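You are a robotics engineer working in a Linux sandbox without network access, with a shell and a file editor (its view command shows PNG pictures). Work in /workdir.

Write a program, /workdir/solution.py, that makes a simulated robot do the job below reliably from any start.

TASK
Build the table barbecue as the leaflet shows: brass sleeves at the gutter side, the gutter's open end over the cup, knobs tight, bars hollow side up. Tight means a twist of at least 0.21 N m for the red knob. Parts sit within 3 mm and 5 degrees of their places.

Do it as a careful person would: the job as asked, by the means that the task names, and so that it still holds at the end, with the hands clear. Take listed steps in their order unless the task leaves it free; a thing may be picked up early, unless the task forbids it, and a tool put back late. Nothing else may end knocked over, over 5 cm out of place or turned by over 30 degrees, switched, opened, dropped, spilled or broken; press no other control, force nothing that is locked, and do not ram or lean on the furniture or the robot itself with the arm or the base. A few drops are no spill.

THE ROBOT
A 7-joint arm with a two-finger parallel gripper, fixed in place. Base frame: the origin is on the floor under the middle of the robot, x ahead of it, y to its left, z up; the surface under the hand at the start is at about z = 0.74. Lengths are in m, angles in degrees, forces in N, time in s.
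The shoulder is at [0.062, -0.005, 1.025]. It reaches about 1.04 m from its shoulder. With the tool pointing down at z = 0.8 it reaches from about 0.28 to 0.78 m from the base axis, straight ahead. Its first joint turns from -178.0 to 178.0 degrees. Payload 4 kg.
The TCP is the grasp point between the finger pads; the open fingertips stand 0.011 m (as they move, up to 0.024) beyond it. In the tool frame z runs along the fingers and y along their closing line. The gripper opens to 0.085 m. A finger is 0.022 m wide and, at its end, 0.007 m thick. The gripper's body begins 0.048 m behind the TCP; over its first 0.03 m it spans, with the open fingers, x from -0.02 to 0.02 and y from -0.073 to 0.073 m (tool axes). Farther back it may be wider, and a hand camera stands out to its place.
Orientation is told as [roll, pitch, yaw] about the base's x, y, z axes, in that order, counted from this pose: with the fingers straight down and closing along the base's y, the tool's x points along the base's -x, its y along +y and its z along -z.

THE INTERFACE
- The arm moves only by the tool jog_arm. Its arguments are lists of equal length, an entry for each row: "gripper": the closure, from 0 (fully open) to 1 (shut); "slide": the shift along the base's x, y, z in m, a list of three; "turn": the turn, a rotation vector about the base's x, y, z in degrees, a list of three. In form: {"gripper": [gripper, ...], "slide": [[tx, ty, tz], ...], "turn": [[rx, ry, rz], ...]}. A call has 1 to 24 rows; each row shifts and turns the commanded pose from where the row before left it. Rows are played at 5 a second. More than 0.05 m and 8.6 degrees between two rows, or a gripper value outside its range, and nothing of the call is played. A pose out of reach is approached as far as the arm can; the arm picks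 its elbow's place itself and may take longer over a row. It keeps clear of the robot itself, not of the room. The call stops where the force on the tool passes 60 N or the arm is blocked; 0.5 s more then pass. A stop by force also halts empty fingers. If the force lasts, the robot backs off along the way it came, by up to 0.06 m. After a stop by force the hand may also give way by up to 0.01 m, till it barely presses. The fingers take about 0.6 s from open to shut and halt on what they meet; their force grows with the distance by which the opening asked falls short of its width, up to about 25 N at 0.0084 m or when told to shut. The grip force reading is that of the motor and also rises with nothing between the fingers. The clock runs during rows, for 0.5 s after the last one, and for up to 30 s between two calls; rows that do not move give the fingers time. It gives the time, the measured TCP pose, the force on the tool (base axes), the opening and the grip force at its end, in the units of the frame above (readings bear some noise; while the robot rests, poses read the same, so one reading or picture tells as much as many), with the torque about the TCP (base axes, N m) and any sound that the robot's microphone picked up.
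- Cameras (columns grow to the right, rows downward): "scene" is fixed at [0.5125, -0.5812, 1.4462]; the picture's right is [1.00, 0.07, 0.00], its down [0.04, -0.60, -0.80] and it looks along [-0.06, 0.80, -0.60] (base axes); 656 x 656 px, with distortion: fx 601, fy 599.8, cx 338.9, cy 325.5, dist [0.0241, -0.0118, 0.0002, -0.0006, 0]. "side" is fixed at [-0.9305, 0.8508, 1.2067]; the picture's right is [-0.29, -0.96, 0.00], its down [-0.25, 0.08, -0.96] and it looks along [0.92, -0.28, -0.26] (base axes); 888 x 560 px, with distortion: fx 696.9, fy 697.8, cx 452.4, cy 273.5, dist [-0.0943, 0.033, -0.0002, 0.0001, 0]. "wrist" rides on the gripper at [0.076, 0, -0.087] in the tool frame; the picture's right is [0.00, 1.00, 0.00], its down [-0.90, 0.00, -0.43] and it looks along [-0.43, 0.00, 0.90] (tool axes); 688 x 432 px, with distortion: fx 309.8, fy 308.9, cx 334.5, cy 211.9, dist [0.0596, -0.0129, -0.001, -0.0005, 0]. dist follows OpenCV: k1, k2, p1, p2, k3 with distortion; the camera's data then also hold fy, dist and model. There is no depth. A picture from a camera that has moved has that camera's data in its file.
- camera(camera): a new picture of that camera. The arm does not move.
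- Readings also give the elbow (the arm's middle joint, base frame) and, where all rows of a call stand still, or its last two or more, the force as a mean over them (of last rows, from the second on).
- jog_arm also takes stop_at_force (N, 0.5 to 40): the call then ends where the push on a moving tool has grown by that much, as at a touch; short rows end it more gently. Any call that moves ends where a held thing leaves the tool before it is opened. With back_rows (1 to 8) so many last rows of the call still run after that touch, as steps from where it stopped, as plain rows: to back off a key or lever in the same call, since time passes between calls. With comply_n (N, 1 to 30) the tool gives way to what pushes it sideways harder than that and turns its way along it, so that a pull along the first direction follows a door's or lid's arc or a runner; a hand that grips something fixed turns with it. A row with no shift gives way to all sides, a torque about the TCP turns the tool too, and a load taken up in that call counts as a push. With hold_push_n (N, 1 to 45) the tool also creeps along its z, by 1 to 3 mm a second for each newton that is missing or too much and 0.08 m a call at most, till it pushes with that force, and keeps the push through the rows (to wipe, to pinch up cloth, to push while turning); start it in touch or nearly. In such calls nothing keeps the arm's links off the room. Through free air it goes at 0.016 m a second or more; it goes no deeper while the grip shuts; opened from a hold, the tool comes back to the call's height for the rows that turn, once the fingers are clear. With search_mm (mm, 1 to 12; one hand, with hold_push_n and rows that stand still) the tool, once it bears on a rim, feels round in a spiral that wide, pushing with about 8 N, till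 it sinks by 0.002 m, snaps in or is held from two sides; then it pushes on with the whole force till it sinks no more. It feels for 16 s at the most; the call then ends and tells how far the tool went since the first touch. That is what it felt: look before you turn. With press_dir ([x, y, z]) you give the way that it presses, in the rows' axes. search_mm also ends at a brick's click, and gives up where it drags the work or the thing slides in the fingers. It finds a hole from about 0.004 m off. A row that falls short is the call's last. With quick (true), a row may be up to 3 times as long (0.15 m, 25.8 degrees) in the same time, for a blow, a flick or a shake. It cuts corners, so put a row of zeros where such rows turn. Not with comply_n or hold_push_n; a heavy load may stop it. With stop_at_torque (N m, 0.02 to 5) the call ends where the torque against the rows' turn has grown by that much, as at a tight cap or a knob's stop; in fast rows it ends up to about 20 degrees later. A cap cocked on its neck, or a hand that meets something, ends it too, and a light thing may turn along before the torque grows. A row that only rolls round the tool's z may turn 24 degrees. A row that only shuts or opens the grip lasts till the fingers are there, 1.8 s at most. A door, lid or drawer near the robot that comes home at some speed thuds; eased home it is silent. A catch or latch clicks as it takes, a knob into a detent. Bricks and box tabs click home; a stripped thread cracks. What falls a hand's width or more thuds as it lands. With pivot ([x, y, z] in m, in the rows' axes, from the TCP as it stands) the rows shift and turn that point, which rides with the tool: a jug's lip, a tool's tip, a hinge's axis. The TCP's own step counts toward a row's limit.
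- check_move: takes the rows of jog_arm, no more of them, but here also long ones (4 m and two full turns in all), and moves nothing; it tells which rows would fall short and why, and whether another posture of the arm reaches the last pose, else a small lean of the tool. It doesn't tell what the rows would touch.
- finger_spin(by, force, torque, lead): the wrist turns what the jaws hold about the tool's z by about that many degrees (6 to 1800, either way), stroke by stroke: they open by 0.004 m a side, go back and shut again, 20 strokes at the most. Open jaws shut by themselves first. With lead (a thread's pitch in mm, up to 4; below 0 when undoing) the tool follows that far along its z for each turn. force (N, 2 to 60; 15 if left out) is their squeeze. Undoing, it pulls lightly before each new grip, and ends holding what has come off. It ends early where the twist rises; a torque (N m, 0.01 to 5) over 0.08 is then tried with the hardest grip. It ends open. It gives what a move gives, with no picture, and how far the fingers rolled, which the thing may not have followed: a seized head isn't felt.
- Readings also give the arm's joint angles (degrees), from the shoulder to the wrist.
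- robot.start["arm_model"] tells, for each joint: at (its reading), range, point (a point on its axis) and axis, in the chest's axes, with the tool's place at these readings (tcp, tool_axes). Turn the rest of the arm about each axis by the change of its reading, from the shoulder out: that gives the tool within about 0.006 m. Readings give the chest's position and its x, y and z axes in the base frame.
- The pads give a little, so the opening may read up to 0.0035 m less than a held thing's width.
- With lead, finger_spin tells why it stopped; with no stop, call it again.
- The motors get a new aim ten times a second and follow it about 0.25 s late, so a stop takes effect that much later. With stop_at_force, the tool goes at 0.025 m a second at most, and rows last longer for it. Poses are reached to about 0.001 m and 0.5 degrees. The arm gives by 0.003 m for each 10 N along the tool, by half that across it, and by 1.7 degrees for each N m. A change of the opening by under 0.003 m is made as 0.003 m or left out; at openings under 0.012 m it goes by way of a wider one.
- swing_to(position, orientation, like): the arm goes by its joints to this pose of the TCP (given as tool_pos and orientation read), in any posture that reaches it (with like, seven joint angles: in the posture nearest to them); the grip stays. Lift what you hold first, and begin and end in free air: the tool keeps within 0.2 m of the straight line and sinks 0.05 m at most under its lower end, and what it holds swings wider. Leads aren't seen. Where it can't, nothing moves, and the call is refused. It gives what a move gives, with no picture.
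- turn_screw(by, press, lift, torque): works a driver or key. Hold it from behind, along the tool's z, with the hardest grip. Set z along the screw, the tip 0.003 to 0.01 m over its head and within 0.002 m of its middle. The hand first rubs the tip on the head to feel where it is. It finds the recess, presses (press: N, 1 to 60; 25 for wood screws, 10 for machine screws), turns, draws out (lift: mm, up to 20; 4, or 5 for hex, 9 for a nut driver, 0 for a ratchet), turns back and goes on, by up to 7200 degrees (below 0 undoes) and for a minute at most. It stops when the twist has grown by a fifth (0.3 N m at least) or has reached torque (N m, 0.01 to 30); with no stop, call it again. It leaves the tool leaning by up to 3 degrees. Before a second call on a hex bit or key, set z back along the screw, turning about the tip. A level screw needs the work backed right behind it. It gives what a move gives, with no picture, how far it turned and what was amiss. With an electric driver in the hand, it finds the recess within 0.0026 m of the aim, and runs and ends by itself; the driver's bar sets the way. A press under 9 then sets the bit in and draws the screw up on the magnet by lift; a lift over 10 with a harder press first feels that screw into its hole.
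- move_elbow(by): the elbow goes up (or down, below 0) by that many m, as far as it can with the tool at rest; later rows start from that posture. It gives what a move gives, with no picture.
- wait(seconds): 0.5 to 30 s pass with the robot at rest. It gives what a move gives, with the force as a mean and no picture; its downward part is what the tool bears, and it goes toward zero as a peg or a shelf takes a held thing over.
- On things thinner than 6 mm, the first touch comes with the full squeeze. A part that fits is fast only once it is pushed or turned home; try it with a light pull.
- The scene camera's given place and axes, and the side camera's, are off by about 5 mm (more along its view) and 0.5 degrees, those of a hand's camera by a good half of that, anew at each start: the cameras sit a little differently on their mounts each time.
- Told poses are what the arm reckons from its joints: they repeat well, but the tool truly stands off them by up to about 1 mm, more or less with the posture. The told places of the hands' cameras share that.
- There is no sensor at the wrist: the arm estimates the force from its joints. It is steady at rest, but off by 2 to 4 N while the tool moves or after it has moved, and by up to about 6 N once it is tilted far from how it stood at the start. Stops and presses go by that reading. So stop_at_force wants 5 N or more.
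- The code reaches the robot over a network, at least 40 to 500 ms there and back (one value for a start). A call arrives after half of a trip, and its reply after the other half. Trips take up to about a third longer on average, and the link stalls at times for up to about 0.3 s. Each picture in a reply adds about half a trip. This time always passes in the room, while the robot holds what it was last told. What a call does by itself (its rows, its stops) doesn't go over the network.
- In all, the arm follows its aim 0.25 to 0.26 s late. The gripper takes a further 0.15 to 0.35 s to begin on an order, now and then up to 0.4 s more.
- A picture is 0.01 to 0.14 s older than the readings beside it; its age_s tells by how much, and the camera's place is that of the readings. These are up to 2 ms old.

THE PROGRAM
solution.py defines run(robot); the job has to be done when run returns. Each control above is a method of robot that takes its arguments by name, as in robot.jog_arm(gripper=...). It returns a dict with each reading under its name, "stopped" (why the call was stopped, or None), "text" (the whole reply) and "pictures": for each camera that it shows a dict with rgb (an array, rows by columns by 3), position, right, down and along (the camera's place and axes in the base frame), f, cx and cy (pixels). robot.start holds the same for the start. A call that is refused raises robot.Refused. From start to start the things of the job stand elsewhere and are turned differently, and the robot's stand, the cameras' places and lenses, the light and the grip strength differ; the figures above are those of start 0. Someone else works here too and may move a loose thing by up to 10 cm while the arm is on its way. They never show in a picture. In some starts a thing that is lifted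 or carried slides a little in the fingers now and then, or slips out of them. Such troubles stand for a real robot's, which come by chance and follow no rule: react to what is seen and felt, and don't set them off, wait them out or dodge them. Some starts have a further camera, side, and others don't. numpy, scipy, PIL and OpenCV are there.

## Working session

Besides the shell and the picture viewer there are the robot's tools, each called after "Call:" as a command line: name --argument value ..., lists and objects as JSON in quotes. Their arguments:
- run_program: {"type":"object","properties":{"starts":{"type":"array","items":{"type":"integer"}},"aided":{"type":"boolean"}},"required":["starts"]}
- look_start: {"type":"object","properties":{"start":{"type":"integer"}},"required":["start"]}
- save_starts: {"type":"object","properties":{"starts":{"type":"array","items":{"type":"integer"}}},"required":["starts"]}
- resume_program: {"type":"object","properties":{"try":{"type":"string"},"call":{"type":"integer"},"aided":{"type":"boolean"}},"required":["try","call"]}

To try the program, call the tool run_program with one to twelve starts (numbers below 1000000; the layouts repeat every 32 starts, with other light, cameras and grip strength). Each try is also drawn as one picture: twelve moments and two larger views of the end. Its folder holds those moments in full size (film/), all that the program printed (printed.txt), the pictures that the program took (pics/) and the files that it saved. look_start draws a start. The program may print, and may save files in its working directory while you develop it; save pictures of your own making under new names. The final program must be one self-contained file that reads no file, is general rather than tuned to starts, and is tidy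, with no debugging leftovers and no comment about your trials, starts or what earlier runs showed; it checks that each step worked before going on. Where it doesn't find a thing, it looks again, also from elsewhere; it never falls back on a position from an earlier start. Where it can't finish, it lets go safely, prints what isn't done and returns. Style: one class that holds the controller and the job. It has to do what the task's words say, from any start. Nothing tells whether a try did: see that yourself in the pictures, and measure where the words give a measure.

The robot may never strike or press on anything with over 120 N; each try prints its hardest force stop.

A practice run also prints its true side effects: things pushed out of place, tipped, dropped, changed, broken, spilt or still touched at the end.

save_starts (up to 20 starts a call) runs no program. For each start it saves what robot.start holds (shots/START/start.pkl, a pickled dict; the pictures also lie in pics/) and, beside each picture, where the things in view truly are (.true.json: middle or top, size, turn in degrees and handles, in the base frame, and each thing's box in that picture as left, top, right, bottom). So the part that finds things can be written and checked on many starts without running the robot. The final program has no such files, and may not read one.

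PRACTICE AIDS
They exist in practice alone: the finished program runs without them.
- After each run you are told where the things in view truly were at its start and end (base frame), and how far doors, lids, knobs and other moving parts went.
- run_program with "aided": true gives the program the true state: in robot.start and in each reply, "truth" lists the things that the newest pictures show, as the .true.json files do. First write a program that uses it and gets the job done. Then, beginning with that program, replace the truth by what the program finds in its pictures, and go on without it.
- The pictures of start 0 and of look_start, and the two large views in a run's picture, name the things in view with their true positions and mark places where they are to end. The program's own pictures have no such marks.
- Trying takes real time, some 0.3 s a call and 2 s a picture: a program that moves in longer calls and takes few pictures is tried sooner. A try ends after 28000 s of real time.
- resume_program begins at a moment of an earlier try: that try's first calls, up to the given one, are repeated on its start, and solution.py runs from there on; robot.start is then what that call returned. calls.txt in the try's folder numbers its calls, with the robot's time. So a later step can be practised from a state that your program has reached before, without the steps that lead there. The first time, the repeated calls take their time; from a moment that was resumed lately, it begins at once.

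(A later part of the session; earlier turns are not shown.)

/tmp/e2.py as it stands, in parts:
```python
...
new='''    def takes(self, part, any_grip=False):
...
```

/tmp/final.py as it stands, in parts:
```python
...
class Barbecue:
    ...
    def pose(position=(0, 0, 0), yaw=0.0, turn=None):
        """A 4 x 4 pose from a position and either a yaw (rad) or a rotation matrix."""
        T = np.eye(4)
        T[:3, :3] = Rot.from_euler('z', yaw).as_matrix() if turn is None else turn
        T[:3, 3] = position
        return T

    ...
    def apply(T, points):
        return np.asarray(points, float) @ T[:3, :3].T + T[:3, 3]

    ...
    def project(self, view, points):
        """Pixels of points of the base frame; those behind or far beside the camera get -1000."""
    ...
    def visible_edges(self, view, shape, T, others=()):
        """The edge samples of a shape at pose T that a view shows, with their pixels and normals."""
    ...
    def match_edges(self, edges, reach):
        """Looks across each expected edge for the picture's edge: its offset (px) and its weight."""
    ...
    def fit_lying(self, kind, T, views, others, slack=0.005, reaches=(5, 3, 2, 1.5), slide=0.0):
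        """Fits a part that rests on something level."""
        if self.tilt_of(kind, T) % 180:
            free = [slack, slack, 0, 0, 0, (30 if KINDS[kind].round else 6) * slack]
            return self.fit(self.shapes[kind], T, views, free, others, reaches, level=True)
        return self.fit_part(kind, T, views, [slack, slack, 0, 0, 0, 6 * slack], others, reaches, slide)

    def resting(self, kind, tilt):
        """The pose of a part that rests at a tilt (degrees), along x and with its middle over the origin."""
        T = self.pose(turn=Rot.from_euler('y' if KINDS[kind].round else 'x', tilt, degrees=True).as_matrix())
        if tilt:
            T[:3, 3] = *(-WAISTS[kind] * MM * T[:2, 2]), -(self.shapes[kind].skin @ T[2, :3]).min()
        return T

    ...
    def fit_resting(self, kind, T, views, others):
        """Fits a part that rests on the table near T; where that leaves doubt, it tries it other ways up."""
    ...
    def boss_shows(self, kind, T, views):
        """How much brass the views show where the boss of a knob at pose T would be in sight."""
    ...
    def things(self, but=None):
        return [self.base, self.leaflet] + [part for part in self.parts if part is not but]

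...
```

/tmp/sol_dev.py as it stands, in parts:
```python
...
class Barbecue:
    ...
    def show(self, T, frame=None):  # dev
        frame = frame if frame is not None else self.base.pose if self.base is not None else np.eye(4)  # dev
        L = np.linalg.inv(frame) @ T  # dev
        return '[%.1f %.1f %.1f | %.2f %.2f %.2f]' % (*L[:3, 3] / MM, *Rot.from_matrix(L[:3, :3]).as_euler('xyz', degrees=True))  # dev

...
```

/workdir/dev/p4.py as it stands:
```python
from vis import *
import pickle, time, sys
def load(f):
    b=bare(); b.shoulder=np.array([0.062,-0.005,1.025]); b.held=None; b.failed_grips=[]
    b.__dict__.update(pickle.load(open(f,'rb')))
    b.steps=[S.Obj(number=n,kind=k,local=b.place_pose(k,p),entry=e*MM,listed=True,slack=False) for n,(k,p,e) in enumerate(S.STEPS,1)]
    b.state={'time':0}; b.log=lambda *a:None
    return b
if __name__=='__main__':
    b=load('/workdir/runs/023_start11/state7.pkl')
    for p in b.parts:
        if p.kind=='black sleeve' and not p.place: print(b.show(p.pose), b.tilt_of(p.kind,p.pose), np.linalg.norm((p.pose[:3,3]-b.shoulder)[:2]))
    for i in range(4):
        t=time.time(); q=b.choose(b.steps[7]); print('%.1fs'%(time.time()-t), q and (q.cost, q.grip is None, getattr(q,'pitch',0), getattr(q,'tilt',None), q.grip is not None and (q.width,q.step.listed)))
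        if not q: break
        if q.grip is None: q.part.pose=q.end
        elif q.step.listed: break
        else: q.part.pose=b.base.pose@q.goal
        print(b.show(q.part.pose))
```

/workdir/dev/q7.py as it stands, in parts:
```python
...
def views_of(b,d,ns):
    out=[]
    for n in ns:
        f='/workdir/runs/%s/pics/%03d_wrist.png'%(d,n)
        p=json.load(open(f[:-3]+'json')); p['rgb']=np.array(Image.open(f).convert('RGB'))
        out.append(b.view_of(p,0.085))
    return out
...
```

```bash
cd /workdir && head -60 runs/045_start135/log.txt | cut -c1-170; grep -n "rescan {'knob" -B14 runs/045_start130/log.txt | grep -v "fallen bar" | cut -c1-170 | head -60
```

```text
   5.8 NOTE straightened [-28.  36. -66.  79.  32.  86. 144.] [  7.  12.  -2.  88.   0.  80. 120.] None
   5.8 guess [np.float64(0.65), np.float64(0.71), np.float64(0.13), np.float64(0.13), np.float64(0.06), np.float64(0.06)]
  23.2 base 0.551 0.012 [564.9 492.9 740.0 | -0.00 0.00 135.54] [0.8 -1.7 6.4 | -0.10 0.00 -0.64]
  23.2 base 0.600 0.604 [565.0 492.8 740.0 | 0.00 -0.00 -44.42] [1.0 -2.0 6.3 | -0.13 -0.02 -0.68]
  40.6 leaflet 0.599 [-13.1 184.7 0.0 | -1.67 -0.04 1.90] 0.435 472 [-23.0 175.7 0.3 | -2.13 0.00 2.72]
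  40.6     brick 0.688 0.338 660 [322.2 -178.7 -0.0 | -0.00 -0.00 92.30]
  40.6     brick 0.651 0.354 534 [246.4 -169.0 -0.0 | 0.00 0.00 86.76]
  40.6     brick 0.319 0.074 693 [280.9 -244.5 0.0 | 0.00 -0.00 172.84]
  40.6     brick 0.283 0.010 643 [282.4 -202.5 0.0 | -0.00 -0.00 132.41]
  40.6     brick 0.180 0.042 483 [362.9 -198.2 0.0 | 0.00 0.00 55.22]
  40.6     brick 0.139 0.053 584 [204.9 -181.7 0.0 | -0.00 0.00 117.05]
  40.6     fallen gutter ['0.59 0.00', '0.58 0.00', '0.26 0.00', '0.56 0.00']
  40.6     gutter 0.565 0.591 1443 [17.8 -189.6 -0.0 | 0.00 -0.00 177.65]
  40.6     fallen gutter ['0.16 0.00', '0.15 0.00', '0.13 0.00', '0.13 0.00']
  40.6     gutter 0.209 0.155 1378 [17.5 -170.0 -0.0 | 0.00 -0.00 7.61]
  40.6     fallen gutter ['0.14 0.00', '0.15 0.00', '0.16 0.00', '0.16 0.00']
  40.6     gutter 0.188 0.148 1332 [15.6 -209.2 0.0 | 0.00 -0.00 165.77]
  40.6     fallen gutter ['0.20 0.00', '0.21 0.00', '0.11 0.00', '0.19 0.00']
  40.6     gutter 0.187 0.211 1440 [-154.1 -179.6 0.0 | -0.00 -0.00 -2.84]
  40.6     fallen gutter ['0.10 0.00', '0.09 0.00', '0.14 0.00', '0.10 0.00']
  40.6     gutter 0.147 0.096 1277 [-155.1 -162.8 -0.0 | -0.00 -0.00 167.64]
  40.6     fallen gutter ['0.08 0.00', '0.09 0.00', '0.10 0.00', '0.09 0.00']
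  40.6     gutter 0.124 0.085 1117 [6.8 -228.8 -0.0 | -0.00 -0.00 150.88]
  40.6     fallen bar ['0.69 0.00', '0.69 0.00', '0.53 0.00', '0.26 0.00']
  40.6     bar 0.906 0.693 1473 [-514.3 -154.8 0.0 | -0.00 0.00 107.50]
  40.6     fallen bar ['0.72 0.00', '0.72 0.00', '0.54 0.00', '0.36 0.00']
  40.6     bar 0.862 0.724 1931 [-420.4 -179.1 0.0 | -0.00 0.00 92.70]
  40.6     fallen bar ['0.54 0.00', '0.54 0.00', '0.34 0.00', '0.26 0.00']
  40.6     bar 0.748 0.540 2022 [-221.9 -166.0 -0.0 | 0.00 0.00 88.16]
  40.6     bar 0.746 0.826 1704 [-365.9 -158.8 0.0 | -0.00 0.00 89.40]
  40.6     fallen bar ['0.38 0.00', '0.38 0.00', '0.39 0.00', '0.27 0.00']
  40.6     bar 0.721 0.384 2041 [-314.9 -153.9 0.0 | -0.00 0.00 88.60]
  40.6     fallen bar ['0.25 0.00', '0.25 0.00', '0.37 0.00', '0.35 0.00']
  40.6     bar 0.691 0.247 1800 [387.6 -168.4 0.0 | 0.00 -0.00 88.27]
  40.6     fallen bar ['0.58 0.00', '0.59 0.00', '0.38 0.00', '0.34 0.00']
  40.6     bar 0.691 0.585 2366 [-266.2 -159.1 0.0 | -0.00 -0.00 89.52]
  40.6     fallen bar ['0.26 0.00', '0.25 0.00', '0.25 0.00', '0.24 0.00']
  40.6     bar 0.672 0.255 2013 [492.2 -84.1 0.0 | -0.00 0.00 67.77]
  40.6     fallen bar ['0.11 0.00', '0.14 0.00', '0.21 0.00', '0.17 0.00']
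  40.6     bar 0.528 0.137 1362 [-478.5 -318.2 -0.0 | 0.00 -0.00 -0.09]
  40.6     fallen bar ['0.13 0.00', '0.13 0.00', '0.20 0.00', '0.15 0.00']
  40.6     bar 0.459 0.127 1773 [-320.7 -315.4 -0.0 | 0.00 -0.00 -0.07]
  40.6     fallen bar ['0.13 0.00', '0.26 0.00', '0.15 0.00', '0.24 0.00']
  40.6     bar 0.418 0.262 1183 [593.1 66.9 -0.0 | -0.00 -0.00 90.35]
  40.6     fallen rail ['0.47 0.00', '0.48 0.00', '0.37 0.00', '0.51 0.00']
  40.6     rail 0.868 0.475 1019 [391.0 -136.5 0.0 | 0.00 0.00 88.41]
  40.6     fallen rail ['0.57 0.00', '0.57 0.00', '0.45 0.00', '0.57 0.00']
  40.6     rail 0.830 0.571 1234 [507.4 -52.7 0.0 | -0.00 0.00 68.70]
  40.6     fallen rail ['0.22 0.00', '0.22 0.00', '0.28 0.00', '0.31 0.00']
  40.6     rail 0.590 0.224 873 [-511.1 -188.7 0.0 | 0.00 -0.00 106.93]
  40.6     fallen rail ['0.21 0.00', '0.33 0.00', '0.34 0.00', '0.30 0.00']
  40.6     rail 0.515 0.333 1034 [-427.6 -212.2 -0.0 | 0.00 0.00 92.72]
  40.6     fallen rail ['0.28 0.00', '0.29 0.00', '0.24 0.00', '0.41 0.00']
  40.6     rail 0.452 0.415 712 [-367.7 -194.8 16.0 | 180.00 0.00 89.44]
  40.6     fallen rail ['0.11 0.00', '0.11 0.00', '0.17 0.00', '0.18 0.00']
  40.6     rail 0.449 0.107 996 [-442.0 -317.5 -0.0 | -0.00 -0.00 0.26]
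  40.6     fallen rail ['0.14 0.00', '0.21 0.00', '0.19 0.00', '0.31 0.00']
  40.6     rail 0.434 0.212 1391 [-314.7 -187.1 -0.0 | 0.00 0.00 90.07]
  40.6    gutter way [np.float64(-48.4), np.float64(-25.0)]
  40.6     fallen knob ['0.28 0.00', '0.35 0.00', '0.30 0.00', '0.24 0.01', '0.30 0.00']
348- 919.8   lifted None 27.200 [-1.8, 0.6, 1.4] [-0.05, -0.12, -0.18]
349- 919.8 NOTE drop within 0.016
350- 928.5 NOTE travel the held thing left the tool (test) [ 40.  74. -62.  25.  36.  81.  58.]
351- 928.5 FAILED 35.200 the held thing left the tool (test) held at [-134.9 79.4 127.1 | 0.36 -0.30 163.74]
352- 934.5 NOTE truth []
353- 948.0 NOTE follow 0.727 [-0.5 -0.5 -0.0 | -0.00 0.00 0.17]
354- 948.0    askew -28.838 0.207 192 [-158.9 96.2 1.1 | -6.06 0.89 156.96]
355- 948.0    askew -36.306 0.270 277 [-180.5 52.2 1.6 | 2.65 4.20 156.92]
356- 948.0    askew -20.482 0.229 138 [-159.0 54.5 7.6 | -5.82 -0.32 156.92]
357- 948.0    askew -17.969 0.202 195 [-160.6 95.9 -5.5 | -7.01 -1.01 156.91]
358- 948.0     fallen knob ['0.18 0.00', '0.14 0.00', '0.16 0.00', '0.14 0.01', '0.15 0.01']
359- 948.0     knob 0.188 0.180 278 [-163.4 94.7 -0.0 | 0.00 0.00 0.00]
360- 948.0     fallen knob ['0.22 0.00', '0.22 0.00', '0.17 0.11', '0.20 0.54', '0.18 0.02']
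361- 948.0     knob 0.159 0.203 337 [-173.3 41.0 13.6 | -74.59 90.00 0.00]
362: 948.0 rescan {'knob': 1}
--
379- 986.7     fallen knob ['0.55 0.00', '0.56 0.00', '0.33 0.00', '0.38 0.01', '0.36 0.00']
380- 986.7     knob 0.726 0.560 290 [-8.1 -301.8 -0.0 | -0.00 0.00 -0.00]
381- 986.7     fallen knob ['0.03 0.03', '0.15 0.05', '0.08 0.44', '0.20 0.10', '0.13 0.38']
382- 986.7     knob 0.507 0.128 310 [295.0 277.7 21.7 | -180.00 0.00 -180.00]
383- 986.7     fallen knob ['0.06 0.00', '0.06 0.00', '0.42 0.03', '0.11 0.00', '0.06 0.00']
384- 986.7     knob 0.318 0.420 138 [581.5 181.6 6.8 | -0.00 51.00 0.07]
385- 986.7     fallen knob ['0.03 0.00', '0.11 0.00', '0.24 0.00', '0.16 0.04', '0.10 0.32']
386- 986.7     knob 0.301 0.241 142 [101.1 151.0 6.8 | 0.00 51.00 -14.98]
387- 986.7     fallen knob ['0.04 0.00', '0.05 0.00', '0.06 0.00', '0.04 0.11', '0.02 0.12']
388- 986.7     knob 0.298 0.049 371 [185.4 -13.1 0.0 | -0.00 -0.00 -0.00]
389- 986.7     fallen knob ['0.06 0.00', '0.06 0.00', '0.41 0.06', '0.11 0.00', '0.06 0.00']
390- 986.7     knob 0.257 0.414 168 [581.5 151.1 6.8 | -0.00 51.00 0.23]
391- 986.7     fallen knob ['0.04 0.00', '0.03 0.00', '0.37 0.03', '0.08 0.00', '0.04 0.00']
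392- 986.7     knob 0.254 0.368 190 [581.6 83.0 6.8 | -0.00 51.00 -0.21]
393: 986.7 rescan {'knob': 1}
--
411-1038.8     fallen knob ['0.58 0.00', '0.58 0.00', '0.38 0.00', '0.30 0.01', '0.29 0.00']
412-1038.8     knob 0.660 0.582 426 [153.7 -281.6 0.0 | 0.00 0.00 -0.00]
413-1038.8     fallen knob ['0.03 0.00', '0.16 0.00', '0.13 0.24', '0.21 0.10', '0.11 0.32']
414-1038.8     knob 0.467 0.206 315 [282.7 277.4 13.6 | -2.52 90.00 0.00]
415-1038.8     fallen knob ['0.06 0.01', '0.06 0.03', '0.08 0.11', '0.07 0.38', '0.05 0.29']
416-1038.8     knob 0.273 0.066 495 [127.4 136.1 13.6 | -168.38 90.00 0.00]
417-1038.8     fallen knob ['0.05 0.00', '0.07 0.00', '0.09 0.01', '0.07 0.13', '0.07 0.11']
418-1038.8     knob 0.270 0.075 330 [180.1 -12.1 0.0 | -0.00 -0.00 -0.00]
419-1038.8     fallen knob ['0.18 0.03', '0.18 0.03', '0.22 0.00', '0.21 0.36', '0.11 0.37']
420-1038.8     knob 0.239 0.214 378 [32.9 136.6 13.6 | 178.25 90.00 0.00]
421-1038.8     fallen knob ['0.05 0.01', '0.13 0.01', '0.12 0.02', '0.12 0.23', '0.04 0.24']
422-1038.8     knob 0.234 0.122 364 [86.8 130.3 13.6 | -167.58 90.00 0.00]
423-1038.8     fallen knob ['0.09 0.01', '0.10 0.01', '0.12 0.00', '0.18 0.01', '0.06 0.02']
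424-1038.8     knob 0.229 0.185 305 [601.5 -296.9 13.6 | 119.44 90.00 0.00]
425:1038.8 rescan {'knob': 1}
--
453-1167.9 FAILED 35.200 the held thing left the tool (test) held at [206.1 63.7 107.3 | 0.00 0.00 117.47]
454-1174.1 NOTE truth []
455-1187.5    askew 67.471 0.721 279 [209.6 20.9 1.3 | 0.89 0.68 107.33]
456-1187.5    askew 66.660 0.722 277 [209.7 21.0 1.2 | 0.61 0.30 107.31]
457-1187.5    askew 67.989 0.736 279 [209.9 21.1 1.4 | -0.27 -0.16 45.28]
458-1187.5    askew 68.744 0.733 280 [210.0 21.1 1.4 | -0.35 -0.17 45.38]
459-1187.5     fallen knob ['0.04 0.00', '0.06 0.00', '0.10 0.01', '0.14 0.02', '0.02 0.13']
460-1187.5     knob 0.224 0.140 372 [193.8 13.0 13.6 | 112.84 90.00 0.00]
461-1187.5     fallen knob ['0.08 0.00', '0.09 0.00', '0.09 0.00', '0.09 0.01', '0.06 0.03']
462-1187.5     knob 0.194 0.085 190 [161.6 -56.1 0.0 | 0.00 -0.00 -0.00]
463-1187.5     fallen knob ['0.02 0.00', '0.07 0.00', '0.03 0.12', '0.03 0.38', '0.03 0.32']
464-1187.5     knob 0.184 0.029 435 [133.2 134.6 13.6 | -172.81 90.00 0.00]
```

```bash
cd /workdir && cat > dev/pv.py <<'E'
import sys,re,os
from PIL import Image
# pv.py run t0 t1 [run t0 t1 ...]: wrist pictures between two times
a=sys.argv[1:]; rows=[]
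for run,t0,t1 in zip(a[::3],a[1::3],a[2::3]):
    d='/workdir/runs/'+run
    calls=[l.split() for l in open(d+'/calls.txt')]
    cams=[c for c in calls if c[3]=='camera']
    pics=sorted([f for f in os.listdir(d+'/pics') if f.endswith('png') and not f.startswith('000')],key=lambda f:int(f.split('_')[0]))
    assert len(pics)==len(cams),(len(pics),len(cams))
    sel=[p for p,c in zip(pics,cams) if float(t0)<=float(c[1])<=float(t1) and 'wrist' in p][:3]
    print(run,sel); rows.append([Image.open(d+'/pics/'+p).resize((516,324)) for p in sel])
W=Image.new('RGB',(516*3,324*len(rows)))
for j,r in enumerate(rows):
    for i,m in enumerate(r): W.paste(m,(516*i,324*j))
W.save('/tmp/a.png')
E
grep -n "FAILED" runs/045_start130/log.txt runs/045_start146/log.txt runs/045_start156/log.txt | cut -c1-60; python dev/pv.py 045_start130 936 948.5 045_start130 1395 1412 045_start146 925 950 045_start151 275 292
```

```text
runs/045_start130/log.txt:197: 405.1 FAILED 27.900 the held 
runs/045_start130/log.txt:271: 659.5 FAILED 27.900 the held 
runs/045_start130/log.txt:351: 928.5 FAILED 35.200 the held 
runs/045_start130/log.txt:453:1167.9 FAILED 35.200 the held 
runs/045_start130/log.txt:556:1394.7 FAILED 35.200 the held 
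runs/045_start146/log.txt:183: 309.1 FAILED 9.200 None held 
runs/045_start146/log.txt:205: 346.0 FAILED 27.500 the held 
runs/045_start146/log.txt:237: 422.5 FAILED 28.100 the held 
runs/045_start146/log.txt:269: 501.2 FAILED 27.500 the held 
runs/045_start146/log.txt:326: 655.7 FAILED 36.400 None held
runs/045_start146/log.txt:343: 698.1 FAILED 35.300 the held 
runs/045_start146/log.txt:378: 789.3 FAILED 35.300 the held 
runs/045_start146/log.txt:425: 925.3 FAILED 34.400 the held 
runs/045_start156/log.txt:198: 331.2 FAILED 27.600 the held 
runs/045_start156/log.txt:230: 418.4 FAILED 10.000 stopped i
runs/045_start156/log.txt:357: 783.4 FAILED 27.600 the held 
runs/045_start156/log.txt:387: 873.6 FAILED 6.000 stopped in
runs/045_start156/log.txt:471:1149.0 FAILED 34.800 the held 
runs/045_start156/log.txt:531:1370.1 FAILED 34.800 the held 
runs/045_start156/log.txt:565:1471.5 FAILED 34.800 the held 
045_start130 ['535_wrist.png', '537_wrist.png', '539_wrist.png']
045_start130 ['709_wrist.png', '711_wrist.png', '713_wrist.png']
045_start146 ['663_wrist.png', '665_wrist.png', '667_wrist.png']
045_start151 ['203_wrist.png', '205_wrist.png', '207_wrist.png']
```

View /tmp/a.png

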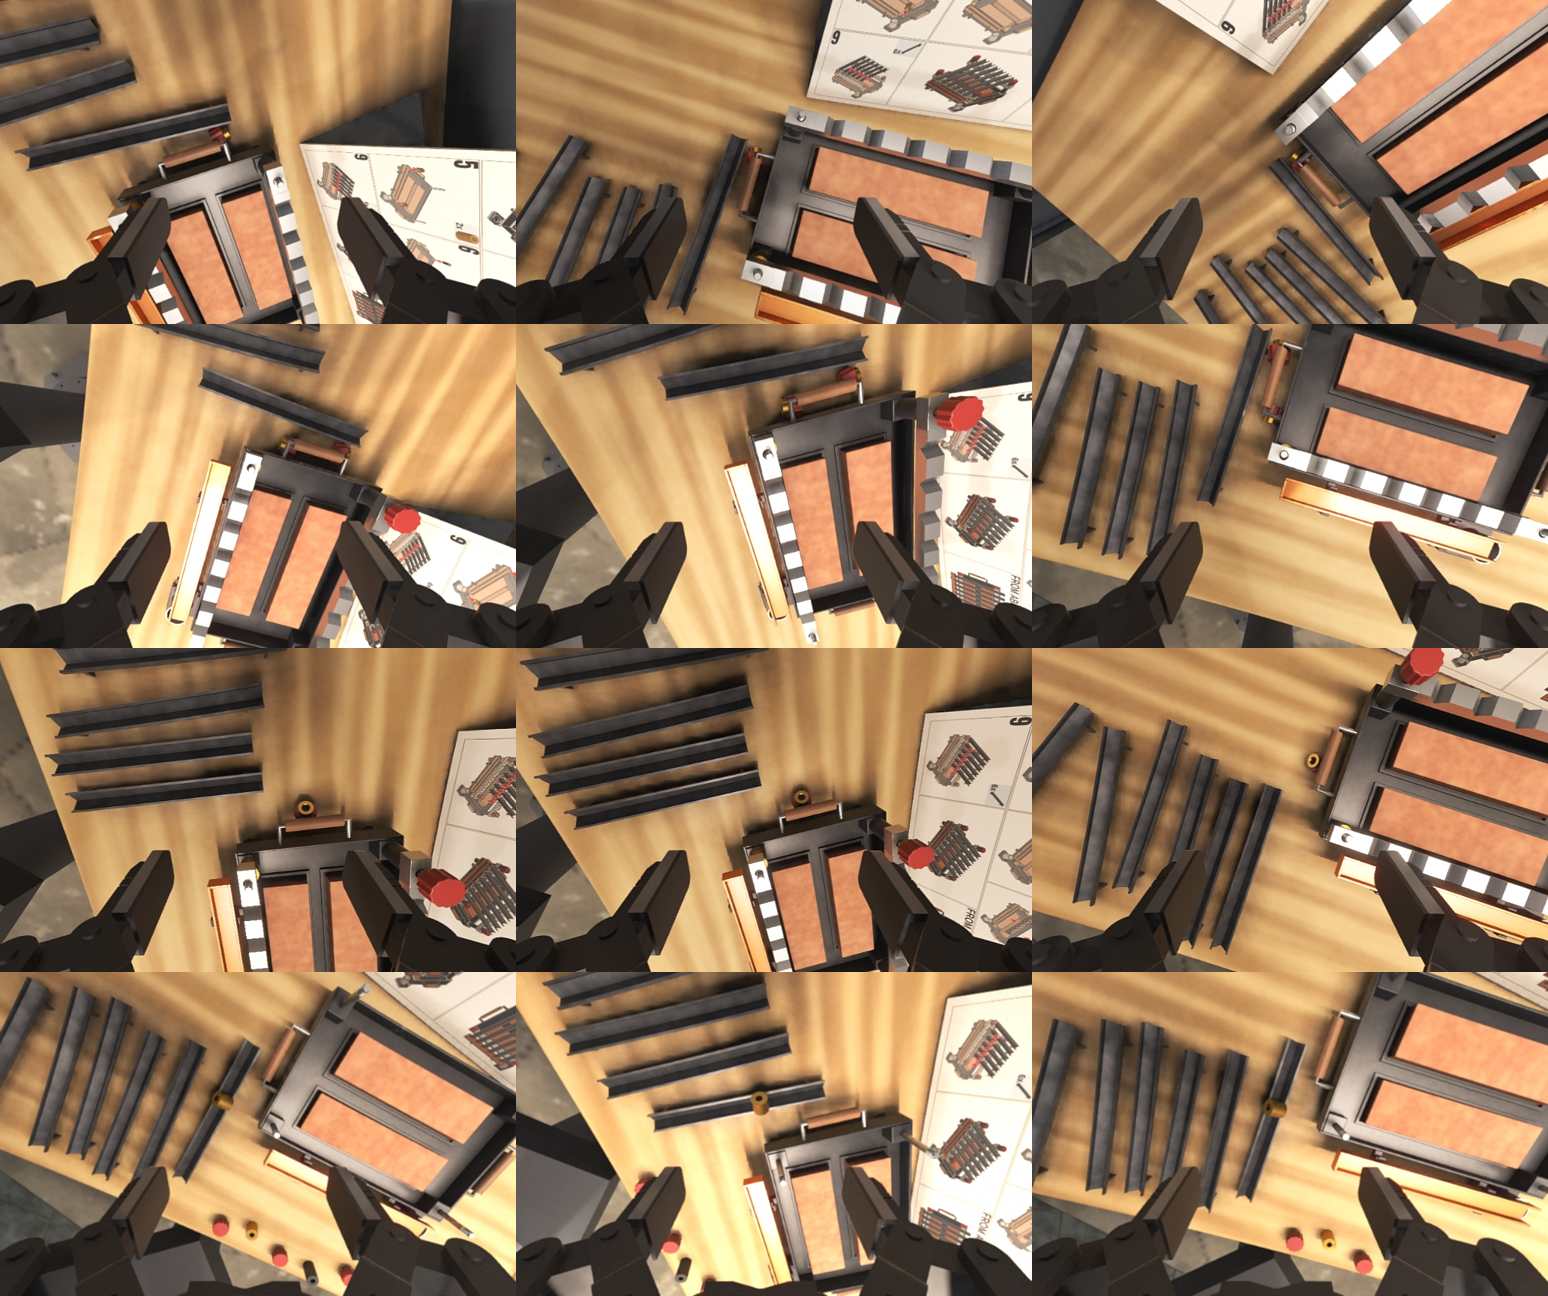

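```bash
cd /workdir && grep -c "swing refused" runs/0[234]*/log.txt | grep -v ":0"; grep -h "straightened" runs/04[25]*/log.txt | sed 's/.*straightened//' | awk '{gsub(/[\[\]]/," "); if ($6<0 || $3>90 || $3<-90) print}' | head -30; sed -n 425,445p runs/045_start146/log.txt | cut -c1-150
```

```text
runs/020_start4/log.txt:2
runs/023_start16/log.txt:1
runs/037_start13/log.txt:1
runs/045_start141/log.txt:2
runs/045_start156/log.txt:1
  -43.  37. -91.  83.  38.  96. 137.     3.  13.  -2.  88.   0.  80. 120.  None
   -9.  37. -31. 121.  24. -13.   9.   20. 13. -6. 88.  1. 80.  8.  None
     7.   80. -123.   76.  -86. -118.  176.    31.  12.  -4.  88.   1.  80. 119.  None
   -8.  36. -29. 121.  30. -14.   2.   21. 13. -6. 88.  1. 80.  1.  None
  -63.  67. -68. 130. -24. -21.  94.    3. 13. -2. 88.  0. 80. 94.  None
    78.   75.  100.   52.   96.  -97. -176.     52.   12.   -0.   88.    0.   80. -120.  None
 925.3 FAILED 34.400 the held thing left the tool (test) held at [-213.5 -64.2 70.3 | -0.20 0.10 173.00]
 930.3 NOTE truth []
 939.7    askew -31.977 0.145 242 [-251.1 -60.2 -1.3 | 7.82 -2.18 167.49]
 939.7    askew -46.595 0.222 309 [-182.7 -28.6 48.1 | -5.52 -1.36 167.69]
 939.7    askew -20.770 0.263 237 [-187.1 -25.8 4.1 | -3.90 -0.61 167.52]
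 939.7    askew -31.848 0.237 188 [-248.7 -65.9 -2.5 | 4.99 -1.41 167.66]
 939.7     fallen knob ['0.43 0.00', '0.41 0.00', '0.45 0.00', '0.29 0.82', '0.32 0.58']
 939.7     knob 0.349 0.290 350 [-194.4 -6.4 13.6 | -11.71 90.00 0.00]
 939.7     fallen knob ['0.11 0.00', '0.19 0.00', '0.20 0.00', '0.20 0.01', '0.15 0.02']
 939.7     knob 0.328 0.187 269 [-341.2 -54.3 0.0 | -0.00 0.00 0.00]
 939.7     fallen knob ['0.09 0.00', '0.12 0.00', '0.18 0.00', '0.13 0.01', '0.13 0.01']
 939.7     knob 0.277 0.182 363 [-352.0 -98.0 6.8 | -0.00 51.00 59.74]
 939.7     fallen knob ['0.20 0.00', '0.25 0.00', '0.25 0.00', '0.27 0.01', '0.14 0.02']
 939.7     knob 0.275 0.250 193 [-122.1 -108.2 -0.0 | -0.00 0.00 0.00]
 939.7     fallen knob ['0.19 0.00', '0.19 0.00', '0.20 0.00', '0.19 0.01', '0.13 0.02']
 939.7     knob 0.240 0.190 301 [-165.5 -76.7 0.0 | 0.00 0.00 -0.00]
 939.7     fallen knob ['0.22 0.00', '0.21 0.00', '0.22 0.00', '0.20 0.00', '0.20 0.01']
 939.7     knob 0.217 0.220 249 [-288.1 -71.5 0.0 | 0.00 -0.00 0.00]
 939.7 rescan {'knob': 1}
 980.7     fallen bar ['0.75 0.00', '0.75 0.00', '0.44 0.00', '0.27 0.00']
 980.7     fallen bar ['0.78 0.00', '0.78 0.00', '0.45 0.00', '0.45 0.00']
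```

```bash
cd /workdir && cat src/20_camera.py src/15_models.py
```

```text
    # ------------------------------------------------------------------ pictures

    def view_of(self, picture, width=None):
        """Prepares a picture for measuring; width is the grip's opening, given for the wrist camera."""
        u, _, vt = np.linalg.svd(np.array([picture[k] for k in ('right', 'down', 'along')], float).T)
        rgb = np.asarray(picture['rgb'], np.float32)
        smooth = cv2.GaussianBlur(rgb, (0, 0), 0.7)
        told = self.pose(picture['position'], turn=u @ vt)
        return Obj(rgb=smooth, told=told, width=width, tints=None, clear=None, clear_of=None,
                   tool=None if width is None else told @ np.linalg.inv(self.mount),
                   focal=np.array([picture['f'], picture.get('fy', picture['f'])]),
                   centre=np.array([picture['cx'], picture['cy']]),
                   dist=np.array(picture.get('dist', np.zeros(5)), float),
                   dx=cv2.Sobel(smooth, -1, 1, 0, ksize=1, scale=0.5),
                   dy=cv2.Sobel(smooth, -1, 0, 1, ksize=1, scale=0.5))

    def eye(self, view):
        """The camera's pose; the wrist camera's has the measured error of its mount."""
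        return view.told if view.tool is None else view.told @ self.mount_error

    def project(self, view, points):
        """Pixels of points of the base frame; those behind or far beside the camera get -1000."""
        eye = self.eye(view)
        q = (points - eye[:3, 3]) @ eye[:3, :3]
        depth = np.maximum(q[..., 2], 1e-4)
        x, y = q[..., 0] / depth, q[..., 1] / depth
        k1, k2, p1, p2, k3 = view.dist
        r = x * x + y * y
        s = 1 + r * (k1 + r * (k2 + r * k3))
        uv = np.stack([x * s + 2 * p1 * x * y + p2 * (r + 2 * x * x),
                       y * s + p1 * (r + 2 * y * y) + 2 * p2 * x * y], -1) * view.focal + view.centre
        uv[r > 2.0] = -1000
        return uv

    @staticmethod
    def sample(image, uv, how=cv2.INTER_LINEAR):
        """Values of an image at pixels given as rows x columns x 2."""
        return cv2.remap(image, uv.astype(np.float32), None, how, borderMode=cv2.BORDER_CONSTANT)

    @staticmethod
    def in_frame(view, uv, margin=4):
        size = np.array(view.rgb.shape[1::-1])
        return ((uv > margin) & (uv < size - 1 - margin)).all(-1)

    def covered(self, view, points, things):
        """True for the points that the hand or one of the things hides in a view."""
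        eye = self.eye(view)[:3, 3]
        bodies = [(self.shapes[thing.kind], thing.pose) for thing in things]
        bodies = [(shape.hull, shape.solids, T) for shape, T in bodies]
        if view.tool is not None:
            hand = self.hand_shape(view.width)
            bodies.append((hand.hull, hand.cover, view.tool))
        out = np.zeros(len(points), bool)
        for hull, solids, T in bodies:
            back = np.linalg.inv(T)
            local, source = self.apply(back, points), self.apply(back, eye)
            maybe = self.hidden(hull, local, source) & ~out
            if maybe.any():
                out[maybe] = self.hidden(solids, local[maybe], source)
        return out

    def visible_edges(self, view, shape, T, others=()):
        """The edge samples of a shape at pose T that a view shows, with their pixels and normals."""
        eye = self.eye(view)[:3, 3]
        local, tangents, lines = self.contour(shape, self.apply(np.linalg.inv(T), eye))
        points = self.apply(T, local)
        uv = self.project(view, points)
        keep = self.in_frame(view, uv)
        keep[keep] = ~self.covered(view, points[keep], others)
        along = self.project(view, points + MM * tangents @ T[:3, :3].T) - uv
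        size = np.linalg.norm(along, axis=1)
        keep &= size > 0.3 * MM * view.focal[0] / np.linalg.norm(points - eye, axis=1)
        along = along[keep] / size[keep, None]
        return Obj(view=view, local=local[keep], tangents=tangents[keep], lines=lines[keep], uv=uv[keep],
                   normal=np.c_[-along[:, 1], along[:, 0]])

    def match_edges(self, edges, reach):
        """Looks across each expected edge for the picture's edge: its offset (px) and its weight."""
        view, normal = edges.view, edges.normal
        if not len(normal):
            edges.offset = edges.weight = np.zeros(0)
            return edges
        steps = np.arange(-reach - 0.5, reach + 0.51, 0.5)
        uv = edges.uv[:, None] + normal[:, None] * steps[:, None]
        dx, dy = (self.sample(g, uv, cv2.INTER_CUBIC) for g in (view.dx, view.dy))
        nx, ny = normal[:, 0, None, None], normal[:, 1, None, None]
        across = np.linalg.norm(dx * nx + dy * ny, axis=2)
        along = np.linalg.norm(dy * nx - dx * ny, axis=2)
        contrast = across / (self.sample(view.rgb, uv).mean(2) + 40)
        mid = np.s_[:, 1:-1]
        peak = (across[mid] >= across[:, :-2]) & (across[mid] > across[:, 2:]) & (across[mid] > 1.6 * along[mid])
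        weight = peak * np.clip((contrast[mid] - 0.02) / 0.06, 0, 1)
        best = (weight * contrast[mid] ** 0.5 * np.exp(-(steps[1:-1] / reach) ** 2)).argmax(1)
        rows = np.arange(len(best))
        a, b, c = (across[rows, best + k] for k in range(3))
        edges.offset = steps[best + 1] + 0.25 * np.clip((c - a) / np.maximum(2 * b - a - c, 1e-6), -1, 1)
        edges.weight = weight[rows, best]
        return edges

    def edge_slopes(self, edges, points):
        """How many pixels across its edge a sample moves for each metre along the base axes."""
        eye = self.eye(edges.view)
        q = (points - eye[:3, 3]) @ eye[:3, :3]
        n = edges.normal * edges.view.focal / q[:, 2:]
        return np.c_[n, -(n * q[:, :2]).sum(1) / q[:, 2]] @ eye[:3, :3].T

    def nudge(self, twist):
        return self.pose(twist[:3], turn=Rot.from_rotvec(twist[3:]).as_matrix())

    def fit(self, shape, T, views, free, others=(), reaches=(5, 3, 2, 1.5), mount=False, level=False):
        """Moves a shape onto the edges in the views.

        free gives how far it may shift (m) and turn (rad) along its own axes, or with level along the robot's.
        With mount, the error of the wrist camera's mount is fitted too. Returns the pose and the share of edges found.
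        """
        spread = np.r_[np.maximum(free, 1e-7), np.array(MOUNT_SPREAD) if mount else np.full(6, 1e-7)]
        moved = np.zeros(12)
        for reach in reaches:
            found = [self.match_edges(self.visible_edges(v, shape, T, others), reach) for v in views]
            for scale in (0.6, 0.4, 0.3):
                H, g, axes = np.diag(spread ** -2.0), -moved / spread ** 2, np.eye(3) if level else T[:3, :3]
                for e in found:
                    points, eye = self.apply(T, e.local), self.eye(e.view)
                    miss = e.offset + ((e.uv - self.project(e.view, points)) * e.normal).sum(1)
                    slope = self.edge_slopes(e, points)
                    J = np.c_[slope @ axes, np.cross(points - T[:3, 3], slope) @ axes,
                              -slope @ eye[:3, :3], -np.cross(points - eye[:3, 3], slope) @ eye[:3, :3]]
                    w = e.weight / (1 + (miss / (scale * reach)) ** 2) ** 2
                    H += J.T @ (J * w[:, None])
                    g += J.T @ (w * miss)
                step = np.linalg.solve(H, g)
                moved += step
                T = T @ self.nudge((step[:6].reshape(2, 3) @ axes.T @ T[:3, :3]).ravel())
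                if mount:
                    self.mount_error = self.mount_error @ self.nudge(step[6:])
        found = [self.match_edges(self.visible_edges(v, shape, T, others), 1.5) for v in views]
        hits = np.concatenate([e.weight * (np.abs(e.offset) < 1.0) for e in found])
        return Obj(pose=T, seen=len(hits), share=hits.mean() if len(hits) else 0.0, hits=hits,
                   local=np.vstack([e.local for e in found]))

    def ends_match(self, kind, T, views, others=()):
        """How well the edges that run across a long part at pose T suit the views; 0 where none shows."""
        shape = self.shapes[kind]
        across = np.abs(shape.tangents[:, 0]) < 0.5
        ends = Obj(solids=shape.solids, rods=[], points=shape.points[across], tangents=shape.tangents[across],
                   lines=shape.lines[across])
        found = [self.match_edges(self.visible_edges(view, ends, T, others), 2) for view in views]
        return sum((e.weight * np.exp(-e.offset ** 2) - 0.3).sum() for e in found)

    def fit_part(self, kind, T, views, free, others=(), reaches=(8, 5, 3, 2, 1.5), slide=0.0):
        """Fits a part. A long one is also tried up to slide (m) along itself; a round one keeps its yaw."""
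        shape = self.shapes[kind]
        if kind == 'knob':
            fit = max((self.fit(shape, T @ self.pose(yaw=yaw * DEG), views, [*free[:5], 0.2], others, reaches)
                       for yaw in (0, 10, 20)), key=lambda fit: fit.share)
            fit.ridge = self.yaw_of(fit.pose)
            fit.pose = fit.pose @ self.pose(yaw=-self.yaw_of(np.linalg.inv(T) @ fit.pose))
            return fit
        if KINDS[kind].round:
            return self.fit(shape, T, views, [*free[:5], 0], others, reaches)
        if slide:
            T = self.fit(shape, T, views, [0, *free[1:]], others, reaches).pose
            shifts = np.arange(-slide, slide + 0.1 * MM, MM)
            scores = [self.ends_match(kind, T @ self.pose([x, 0, 0]), views, others) - 2 * abs(x) / slide
                      for x in shifts]
            T, reaches = T @ self.pose([shifts[np.argmax(scores)], 0, 0]), reaches[-3:]
        return self.fit(shape, T, views, free, others, reaches)

    def make_shapes(self):
        """The parts and the base in mm: x runs along a thing, z up from its foot."""
        box, rod, prism = self.box, self.rod, self.prism
        base = [box(-149.8, 149.8, -94.8, 94.8, 20, 25), box(107.4, 156.6, -142.5, -97, 9, 15.5),
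                box(107.4, 156.6, -145, -95, 5, 9)]
        rail, bar, gutter = [], [], [box(-125, 125, -10, 10, 6, 8.5), box(-125, -122.5, -10, 10, 6, 20)]
        for s in (-1, 1):
            base += [box(-149.8, 149.8, 92 * s, 94.8 * s, 25, 47.8), box(147 * s, 149.8 * s, -94.8, 94.8, 25, 47.8),
                     box(-101.5, 101.5, 7.4 * s, 11.2 * s, 25, 29.5), box(-101.5, 101.5, 69.5 * s, 73.3 * s, 25, 29.5),
                     box(65.2 * s, 74.8 * s, -134.8, -94.8, 40.5, 48), box(65.2 * s, 74.8 * s, -132, -100, 48, 55),
                     box(65.2 * s, 74.8 * s, -132, -130, 55, 60.5), box(65.2 * s, 74.8 * s, -102, -100, 55, 60.5)]
            bar += [prism(0, [(0, 5.3), (12 * s, 17.2), (9.5 * s, 18.1), (0, 9)], -115, 115),
                    prism(0, [(12 * s, 17.2), (12 * s, 22), (9.5 * s, 22), (9.5 * s, 18.1)], -115, 115)]
            gutter += [box(-125, 125, 10 * s, 12.9 * s, 6, 20), box(77 * s, 80 * s, -11, 11, 0, 6)]
            rail += [prism(1, [(100 * s, 0), (150 * s, 0), (150 * s, 16), (109 * s, 16), (100 * s, 7)], -9, 9)]
            for t in (-1, 1):
                base += [box(123 * s, 147 * s, 68 * t, 92 * t, 25, 50), rod(135 * s, 80 * t, 3.8, 50, 103 + 5 * t),
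                         box(101.5 * s, 105.3 * s, 7.4 * t, 73.3 * t, 25, 29.5)]
                bar += [prism(0, [(0, 0), (11.8 * s, 0), (11.8 * s, 17), (0, 5.3)], 92.8 * t, 96.6 * t)]
        rail += [prism(1, [(x, 0), (x + 40, 0), (x + 40, 7), (x + 31, 16), (x + 9, 16), (x, 7)], -9, 9)
                 for x in range(-100, 100, 40)]
        angle, radius = np.arange(48) * math.pi / 24 + RIDGE / 2, np.tile([14.1, 13.0, 12.85, 13.0], 12)
        knob = prism(2, np.c_[radius * np.cos(angle), radius * np.sin(angle)], 7, 21.7)
        knob.edges, knob.planes = knob.edges[:48:4] + knob.edges[48:], rod(0, 0, 12.55, 7, 21.7).planes
        self.shapes = {
            'base': self.shape(base, [(131.6, -120, 18.8, 15.5)], 4.0,
                               [box(152 * s, 178 * s, -42, 42, 31, 45) for s in (-1, 1)]),
            'leaflet': self.shape([prism(0, [(0, 1), (139, 263), (139.5, 262.7), (0.5, 0.7)], -210, 210)], step=8.0,
                                  filler=[prism(0, [(3, 1), (139, 255), (200, 1)], -208, 208)]),
            'brick': self.shape([box(-100, 100, -27.3, 27.3, 0.5, 21.6)]),
            'cup': self.shape([rod(0, 0, 17.5, 1, 34)], [(0, 0, 15.8, 34)], 2.0),
            'gutter': self.shape(gutter),
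            'brass sleeve': self.shape([rod(0, 0, 10.45, 0, 22)], [(0, 0, 4.4, 22)], 1.5),
            'black sleeve': self.shape([rod(0, 0, 10.45, 0, 32)], [(0, 0, 4.4, 32)], 1.5),
            'rail': self.shape(rail, [(x, 0, 4.65, 16) for x in (-135, 135)]),
            'knob': self.shape([knob, rod(0, 0, 8.7, 0, 7)], [(0, 0, 4.2, 0)], 2.0),
            'bar': self.shape(bar)}

    @staticmethod
    def tip_length(width):
        """How far the fingertips stand beyond the TCP at an opening."""
        return math.sqrt(0.057 ** 2 - (width / 2 - 0.0057) ** 2) - 0.0329

    def hand_shape(self, width):
        """The hand at an opening, in the tool frame; its cover is what it hides from its own camera."""
        key = round(width / MM)
        if key not in self.hands:
            w, tip = key / 2, self.tip_length(key * MM) / MM
            links = [(11, [(w, tip), (w + 7.5, tip), (w + 16, tip - 36), (w, tip - 39)]),
                     (14, [(w + 3, tip - 38), (w + 19, tip - 32), (w + 44, tip - 58), (w + 3, tip - 62)]),
                     (20, [(w + 3, tip - 50), (w + 18, tip - 50), (22, -100), (7, -100)]),
                     (10, [(w + 28, tip - 48), (w + 42, tip - 50), (80, -100), (30, -100)])]
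            solids = [self.prism(0, np.array(outline) * (s, 1), -half, half)
                      for half, outline in links for s in (-1, 1)]
            solids.append(self.box(-20, 20, -40, 40, -100, -53))
            body = [self.rod(0, 0, 43, -250, -85), self.box(55, 108, -20, 20, -125, -72),
                    self.box(-62, -38, -20, 20, -120, -78), self.box(40, 88, -48, 48, -175, -125)]
            self.hands[key] = self.shape(solids + body, step=5.0)
            self.hands[key].cover = solids
        return self.hands[key]
```

```bash
cd /workdir/dev && cat > q10.py <<'E'
from q7 import *
def draw(b,V,poses,kind,c,R=45):
    rows=[]
    for T in poses:
        row=[]
        for v in V:
            u,w=b.project(v,b.apply(b.base.pose,[c]))[0].astype(int); k=4
            im=cv2.resize(np.clip(v.rgb[w-R:w+R,u-R:u+R],0,255).astype(np.uint8),None,fx=k,fy=k,interpolation=cv2.INTER_CUBIC)
            if T is not None:
                e=b.match_edges(b.visible_edges(v,b.shapes[kind],T,b.things()),1.5)
                for p,h in zip(e.uv,e.weight*(np.abs(e.offset)<1)): cv2.circle(im,tuple(((p-(u-R,w-R)+0.5)*k).astype(int).tolist()),1,(0,255,0) if h>0.5 else (0,0,255),-1)
            row.append(im)
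        rows.append(np.hstack(row))
    Image.fromarray(np.vstack(rows)).save('/tmp/a.png')
if __name__=='__main__':
    b=load('/workdir/runs/045_start146/state12.pkl')
    V=views_of(b,'045_start146',(663,665,667))
    F=[]
    for x in np.arange(-.205,-.18,.005):
        for y in np.arange(-.015,.011,.005):
            F.append(b.fit_lying('knob',b.base.pose@b.pose([x,y,0])@b.resting('knob',180),V,b.things()))
    F.sort(key=lambda f:-f.share)
    for f in F[:4]: print(f.share,f.seen,b.show(f.pose),b.boss_shows('knob',f.pose,V))
    f=b.fit_resting('knob',b.base.pose@b.pose([-.194,-.006,0]),V,b.things()); print(f.share,b.show(f.pose))
    draw(b,V,[None,F[0].pose,f.pose],'knob',[-.194,-.003,.014])
E
python q10.py
```

```text
0.39772724728356296 527 [-188.7 -4.7 21.7 | 180.00 -0.00 180.00] 0.988986
0.28114956067536107 506 [-183.9 -6.3 21.7 | 180.00 0.00 180.00] 0.6441944
0.2735871795216282 523 [-185.5 0.4 21.7 | -180.00 -0.00 -180.00] 0.69415545
0.2648948712548865 537 [-189.1 -0.1 21.7 | 180.00 -0.00 -180.00] 0.71523976
0.35497300639198515 [-189.9 -5.1 21.7 | -180.00 0.00 -180.00]
```

View /tmp/a.png

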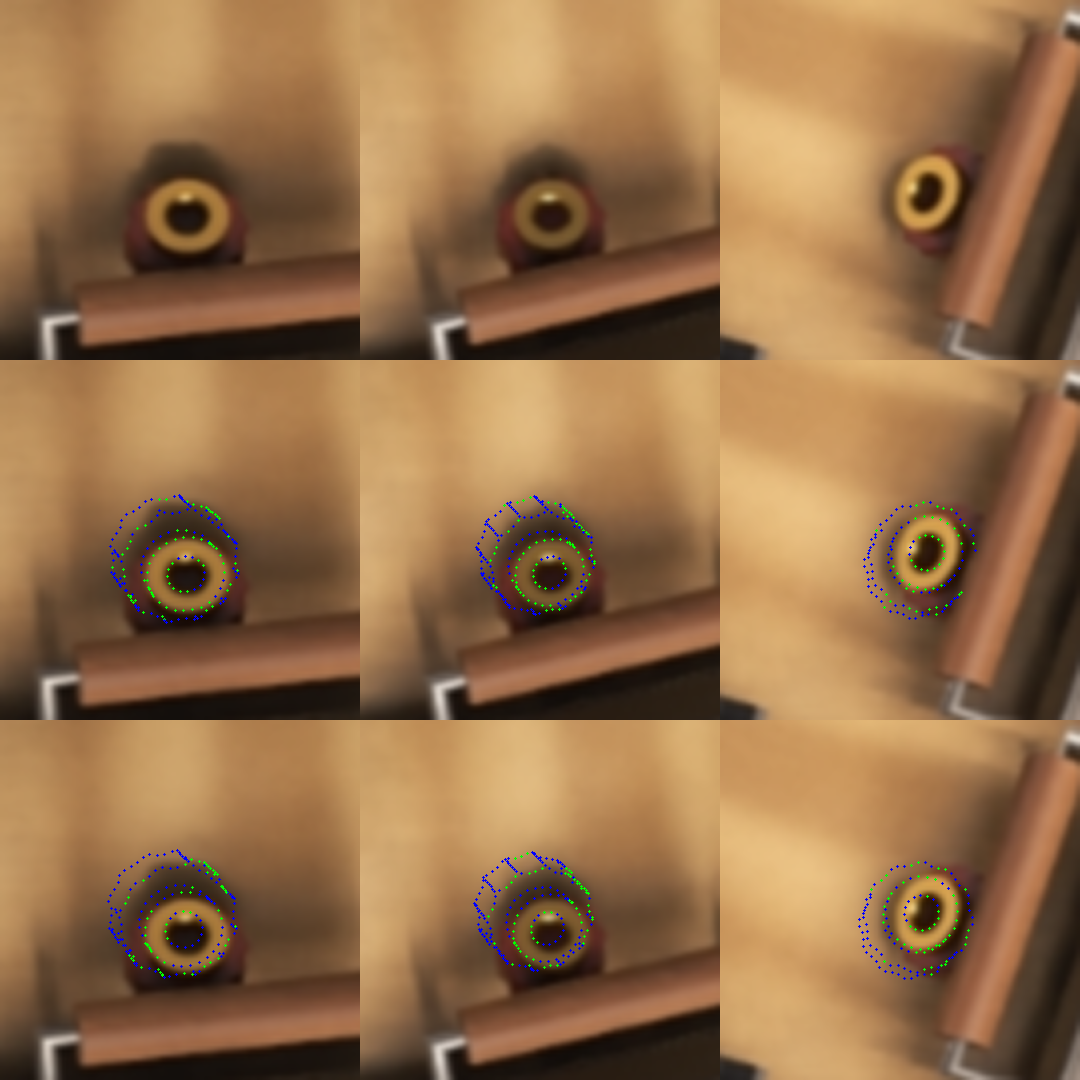

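```bash
cd /workdir && sed -n 1,136p src/10_shapes.py | grep -n "def \|\"\"\"" | head -50; grep -n "def grounded" -A8 src/10_shapes.py; grep -n "def yaw_of" -A6 src/10_shapes.py; grep -n "def clearance" -A22 src/10_shapes.py; python dev/pv.py 045_start156 1475 1492 045_start135 590 606; grep -n FAILED runs/045_start135/log.txt runs/045_start151/log.txt | cut -c1-150
```

```text
4:    def pose(position=(0, 0, 0), yaw=0.0, turn=None):
5:        """A 4 x 4 pose from a position and either a yaw (rad) or a rotation matrix."""
12:    def apply(T, points):
16:    def yaw_of(T):
19:    def grounded(self, T):
20:        """A pose, set level on the table."""
24:    def angle_between(A, B):
25:        """The angle (degrees) between the rotations of two poses."""
29:    def prism(axis, outline, start, end):
30:        """A convex outline (mm, in the two other axes) drawn out along an axis."""
40:    def box(self, x0, x1, y0, y1, z0, z1):
43:    def rod(self, x, y, radius, z0, z1):
44:        """An upright cylinder (mm)."""
50:    def shape(self, solids, rings=(), step=3.0, filler=()):
51:        """Samples the creases and rims of a union of solids.
54:        """
79:    def is_crease(solids, points, tangents):
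80:        """False for samples that lie inside the union or on a flat joint of two solids."""
93:    def hidden(solids, points, eye):
94:        """True where a solid lies between a point and the eye (all in one frame)."""
107:    def contour(self, shape, eye):
108:        """The edge samples of a shape that an eye (in the shape's frame) sees, with the rods' flanks."""
123:    def clearance(self, shape, T, things, table=True):
124:        """About the least distance (m, 0.02 at most) from a shape at pose T to the table and to things."""
19:    def grounded(self, T):
20-        """A pose, set level on the table."""
21-        return self.pose([*T[:2, 3], TABLE], self.yaw_of(T))
22-
23-    @staticmethod
24-    def angle_between(A, B):
25-        """The angle (degrees) between the rotations of two poses."""
26-        return math.degrees(Rot.from_matrix(A[:3, :3] @ B[:3, :3].T).magnitude())
27-
16:    def yaw_of(T):
17-        return math.atan2(T[1, 0], T[0, 0])
18-
19-    def grounded(self, T):
20-        """A pose, set level on the table."""
21-        return self.pose([*T[:2, 3], TABLE], self.yaw_of(T))
22-
123:    def clearance(self, shape, T, things, table=True):
124-        """About the least distance (m, 0.02 at most) from a shape at pose T to the table and to things."""
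125-        least = min(0.02, self.apply(T, shape.skin)[:, 2].min() - TABLE) if table else 0.02
126-        for thing in things:
127-            other, between = self.shapes[thing.kind], np.linalg.inv(thing.pose) @ T
128-            for points, body in ((self.apply(between, shape.skin), other),
129-                                 (self.apply(np.linalg.inv(between), other.skin), shape)):
130-                points = points[((points > body.low - 0.02) & (points < body.high + 0.02)).all(1)]
131-                if not len(points):
132-                    break
133-                for s in body.solids:
134-                    least = min(least, (points @ s.planes[:, :3].T + s.planes[:, 3]).max(1).min())
135-        return least
136-
045_start156 ['856_wrist.png', '858_wrist.png', '860_wrist.png']
045_start135 ['377_wrist.png', '379_wrist.png', '381_wrist.png']
runs/045_start135/log.txt:398: 284.5 FAILED 23.200 stopped in row 4: the held thing left the tool; the commanded pose is now the measured one held at 
runs/045_start135/log.txt:456: 416.2 FAILED 29.300 None held at None
runs/045_start135/log.txt:488: 501.0 FAILED 28.100 the held thing left the tool (test) held at [-154.1 79.7 131.9 | -0.00 0.10 88.12]
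runs/045_start135/log.txt:520: 585.8 FAILED 28.100 the held thing left the tool (test) held at [135.5 80.1 127.3 | 0.00 -0.20 90.02]
runs/045_start151/log.txt:154: 233.3 FAILED 29.300 stopped in row 1: the arm was blocked (arm near the robot's body); the commanded pose is now the me
runs/045_start151/log.txt:170: 272.7 FAILED 27.700 the held thing left the tool (test) held at [-169.8 -81.1 118.2 | 0.20 0.10 117.83]
```

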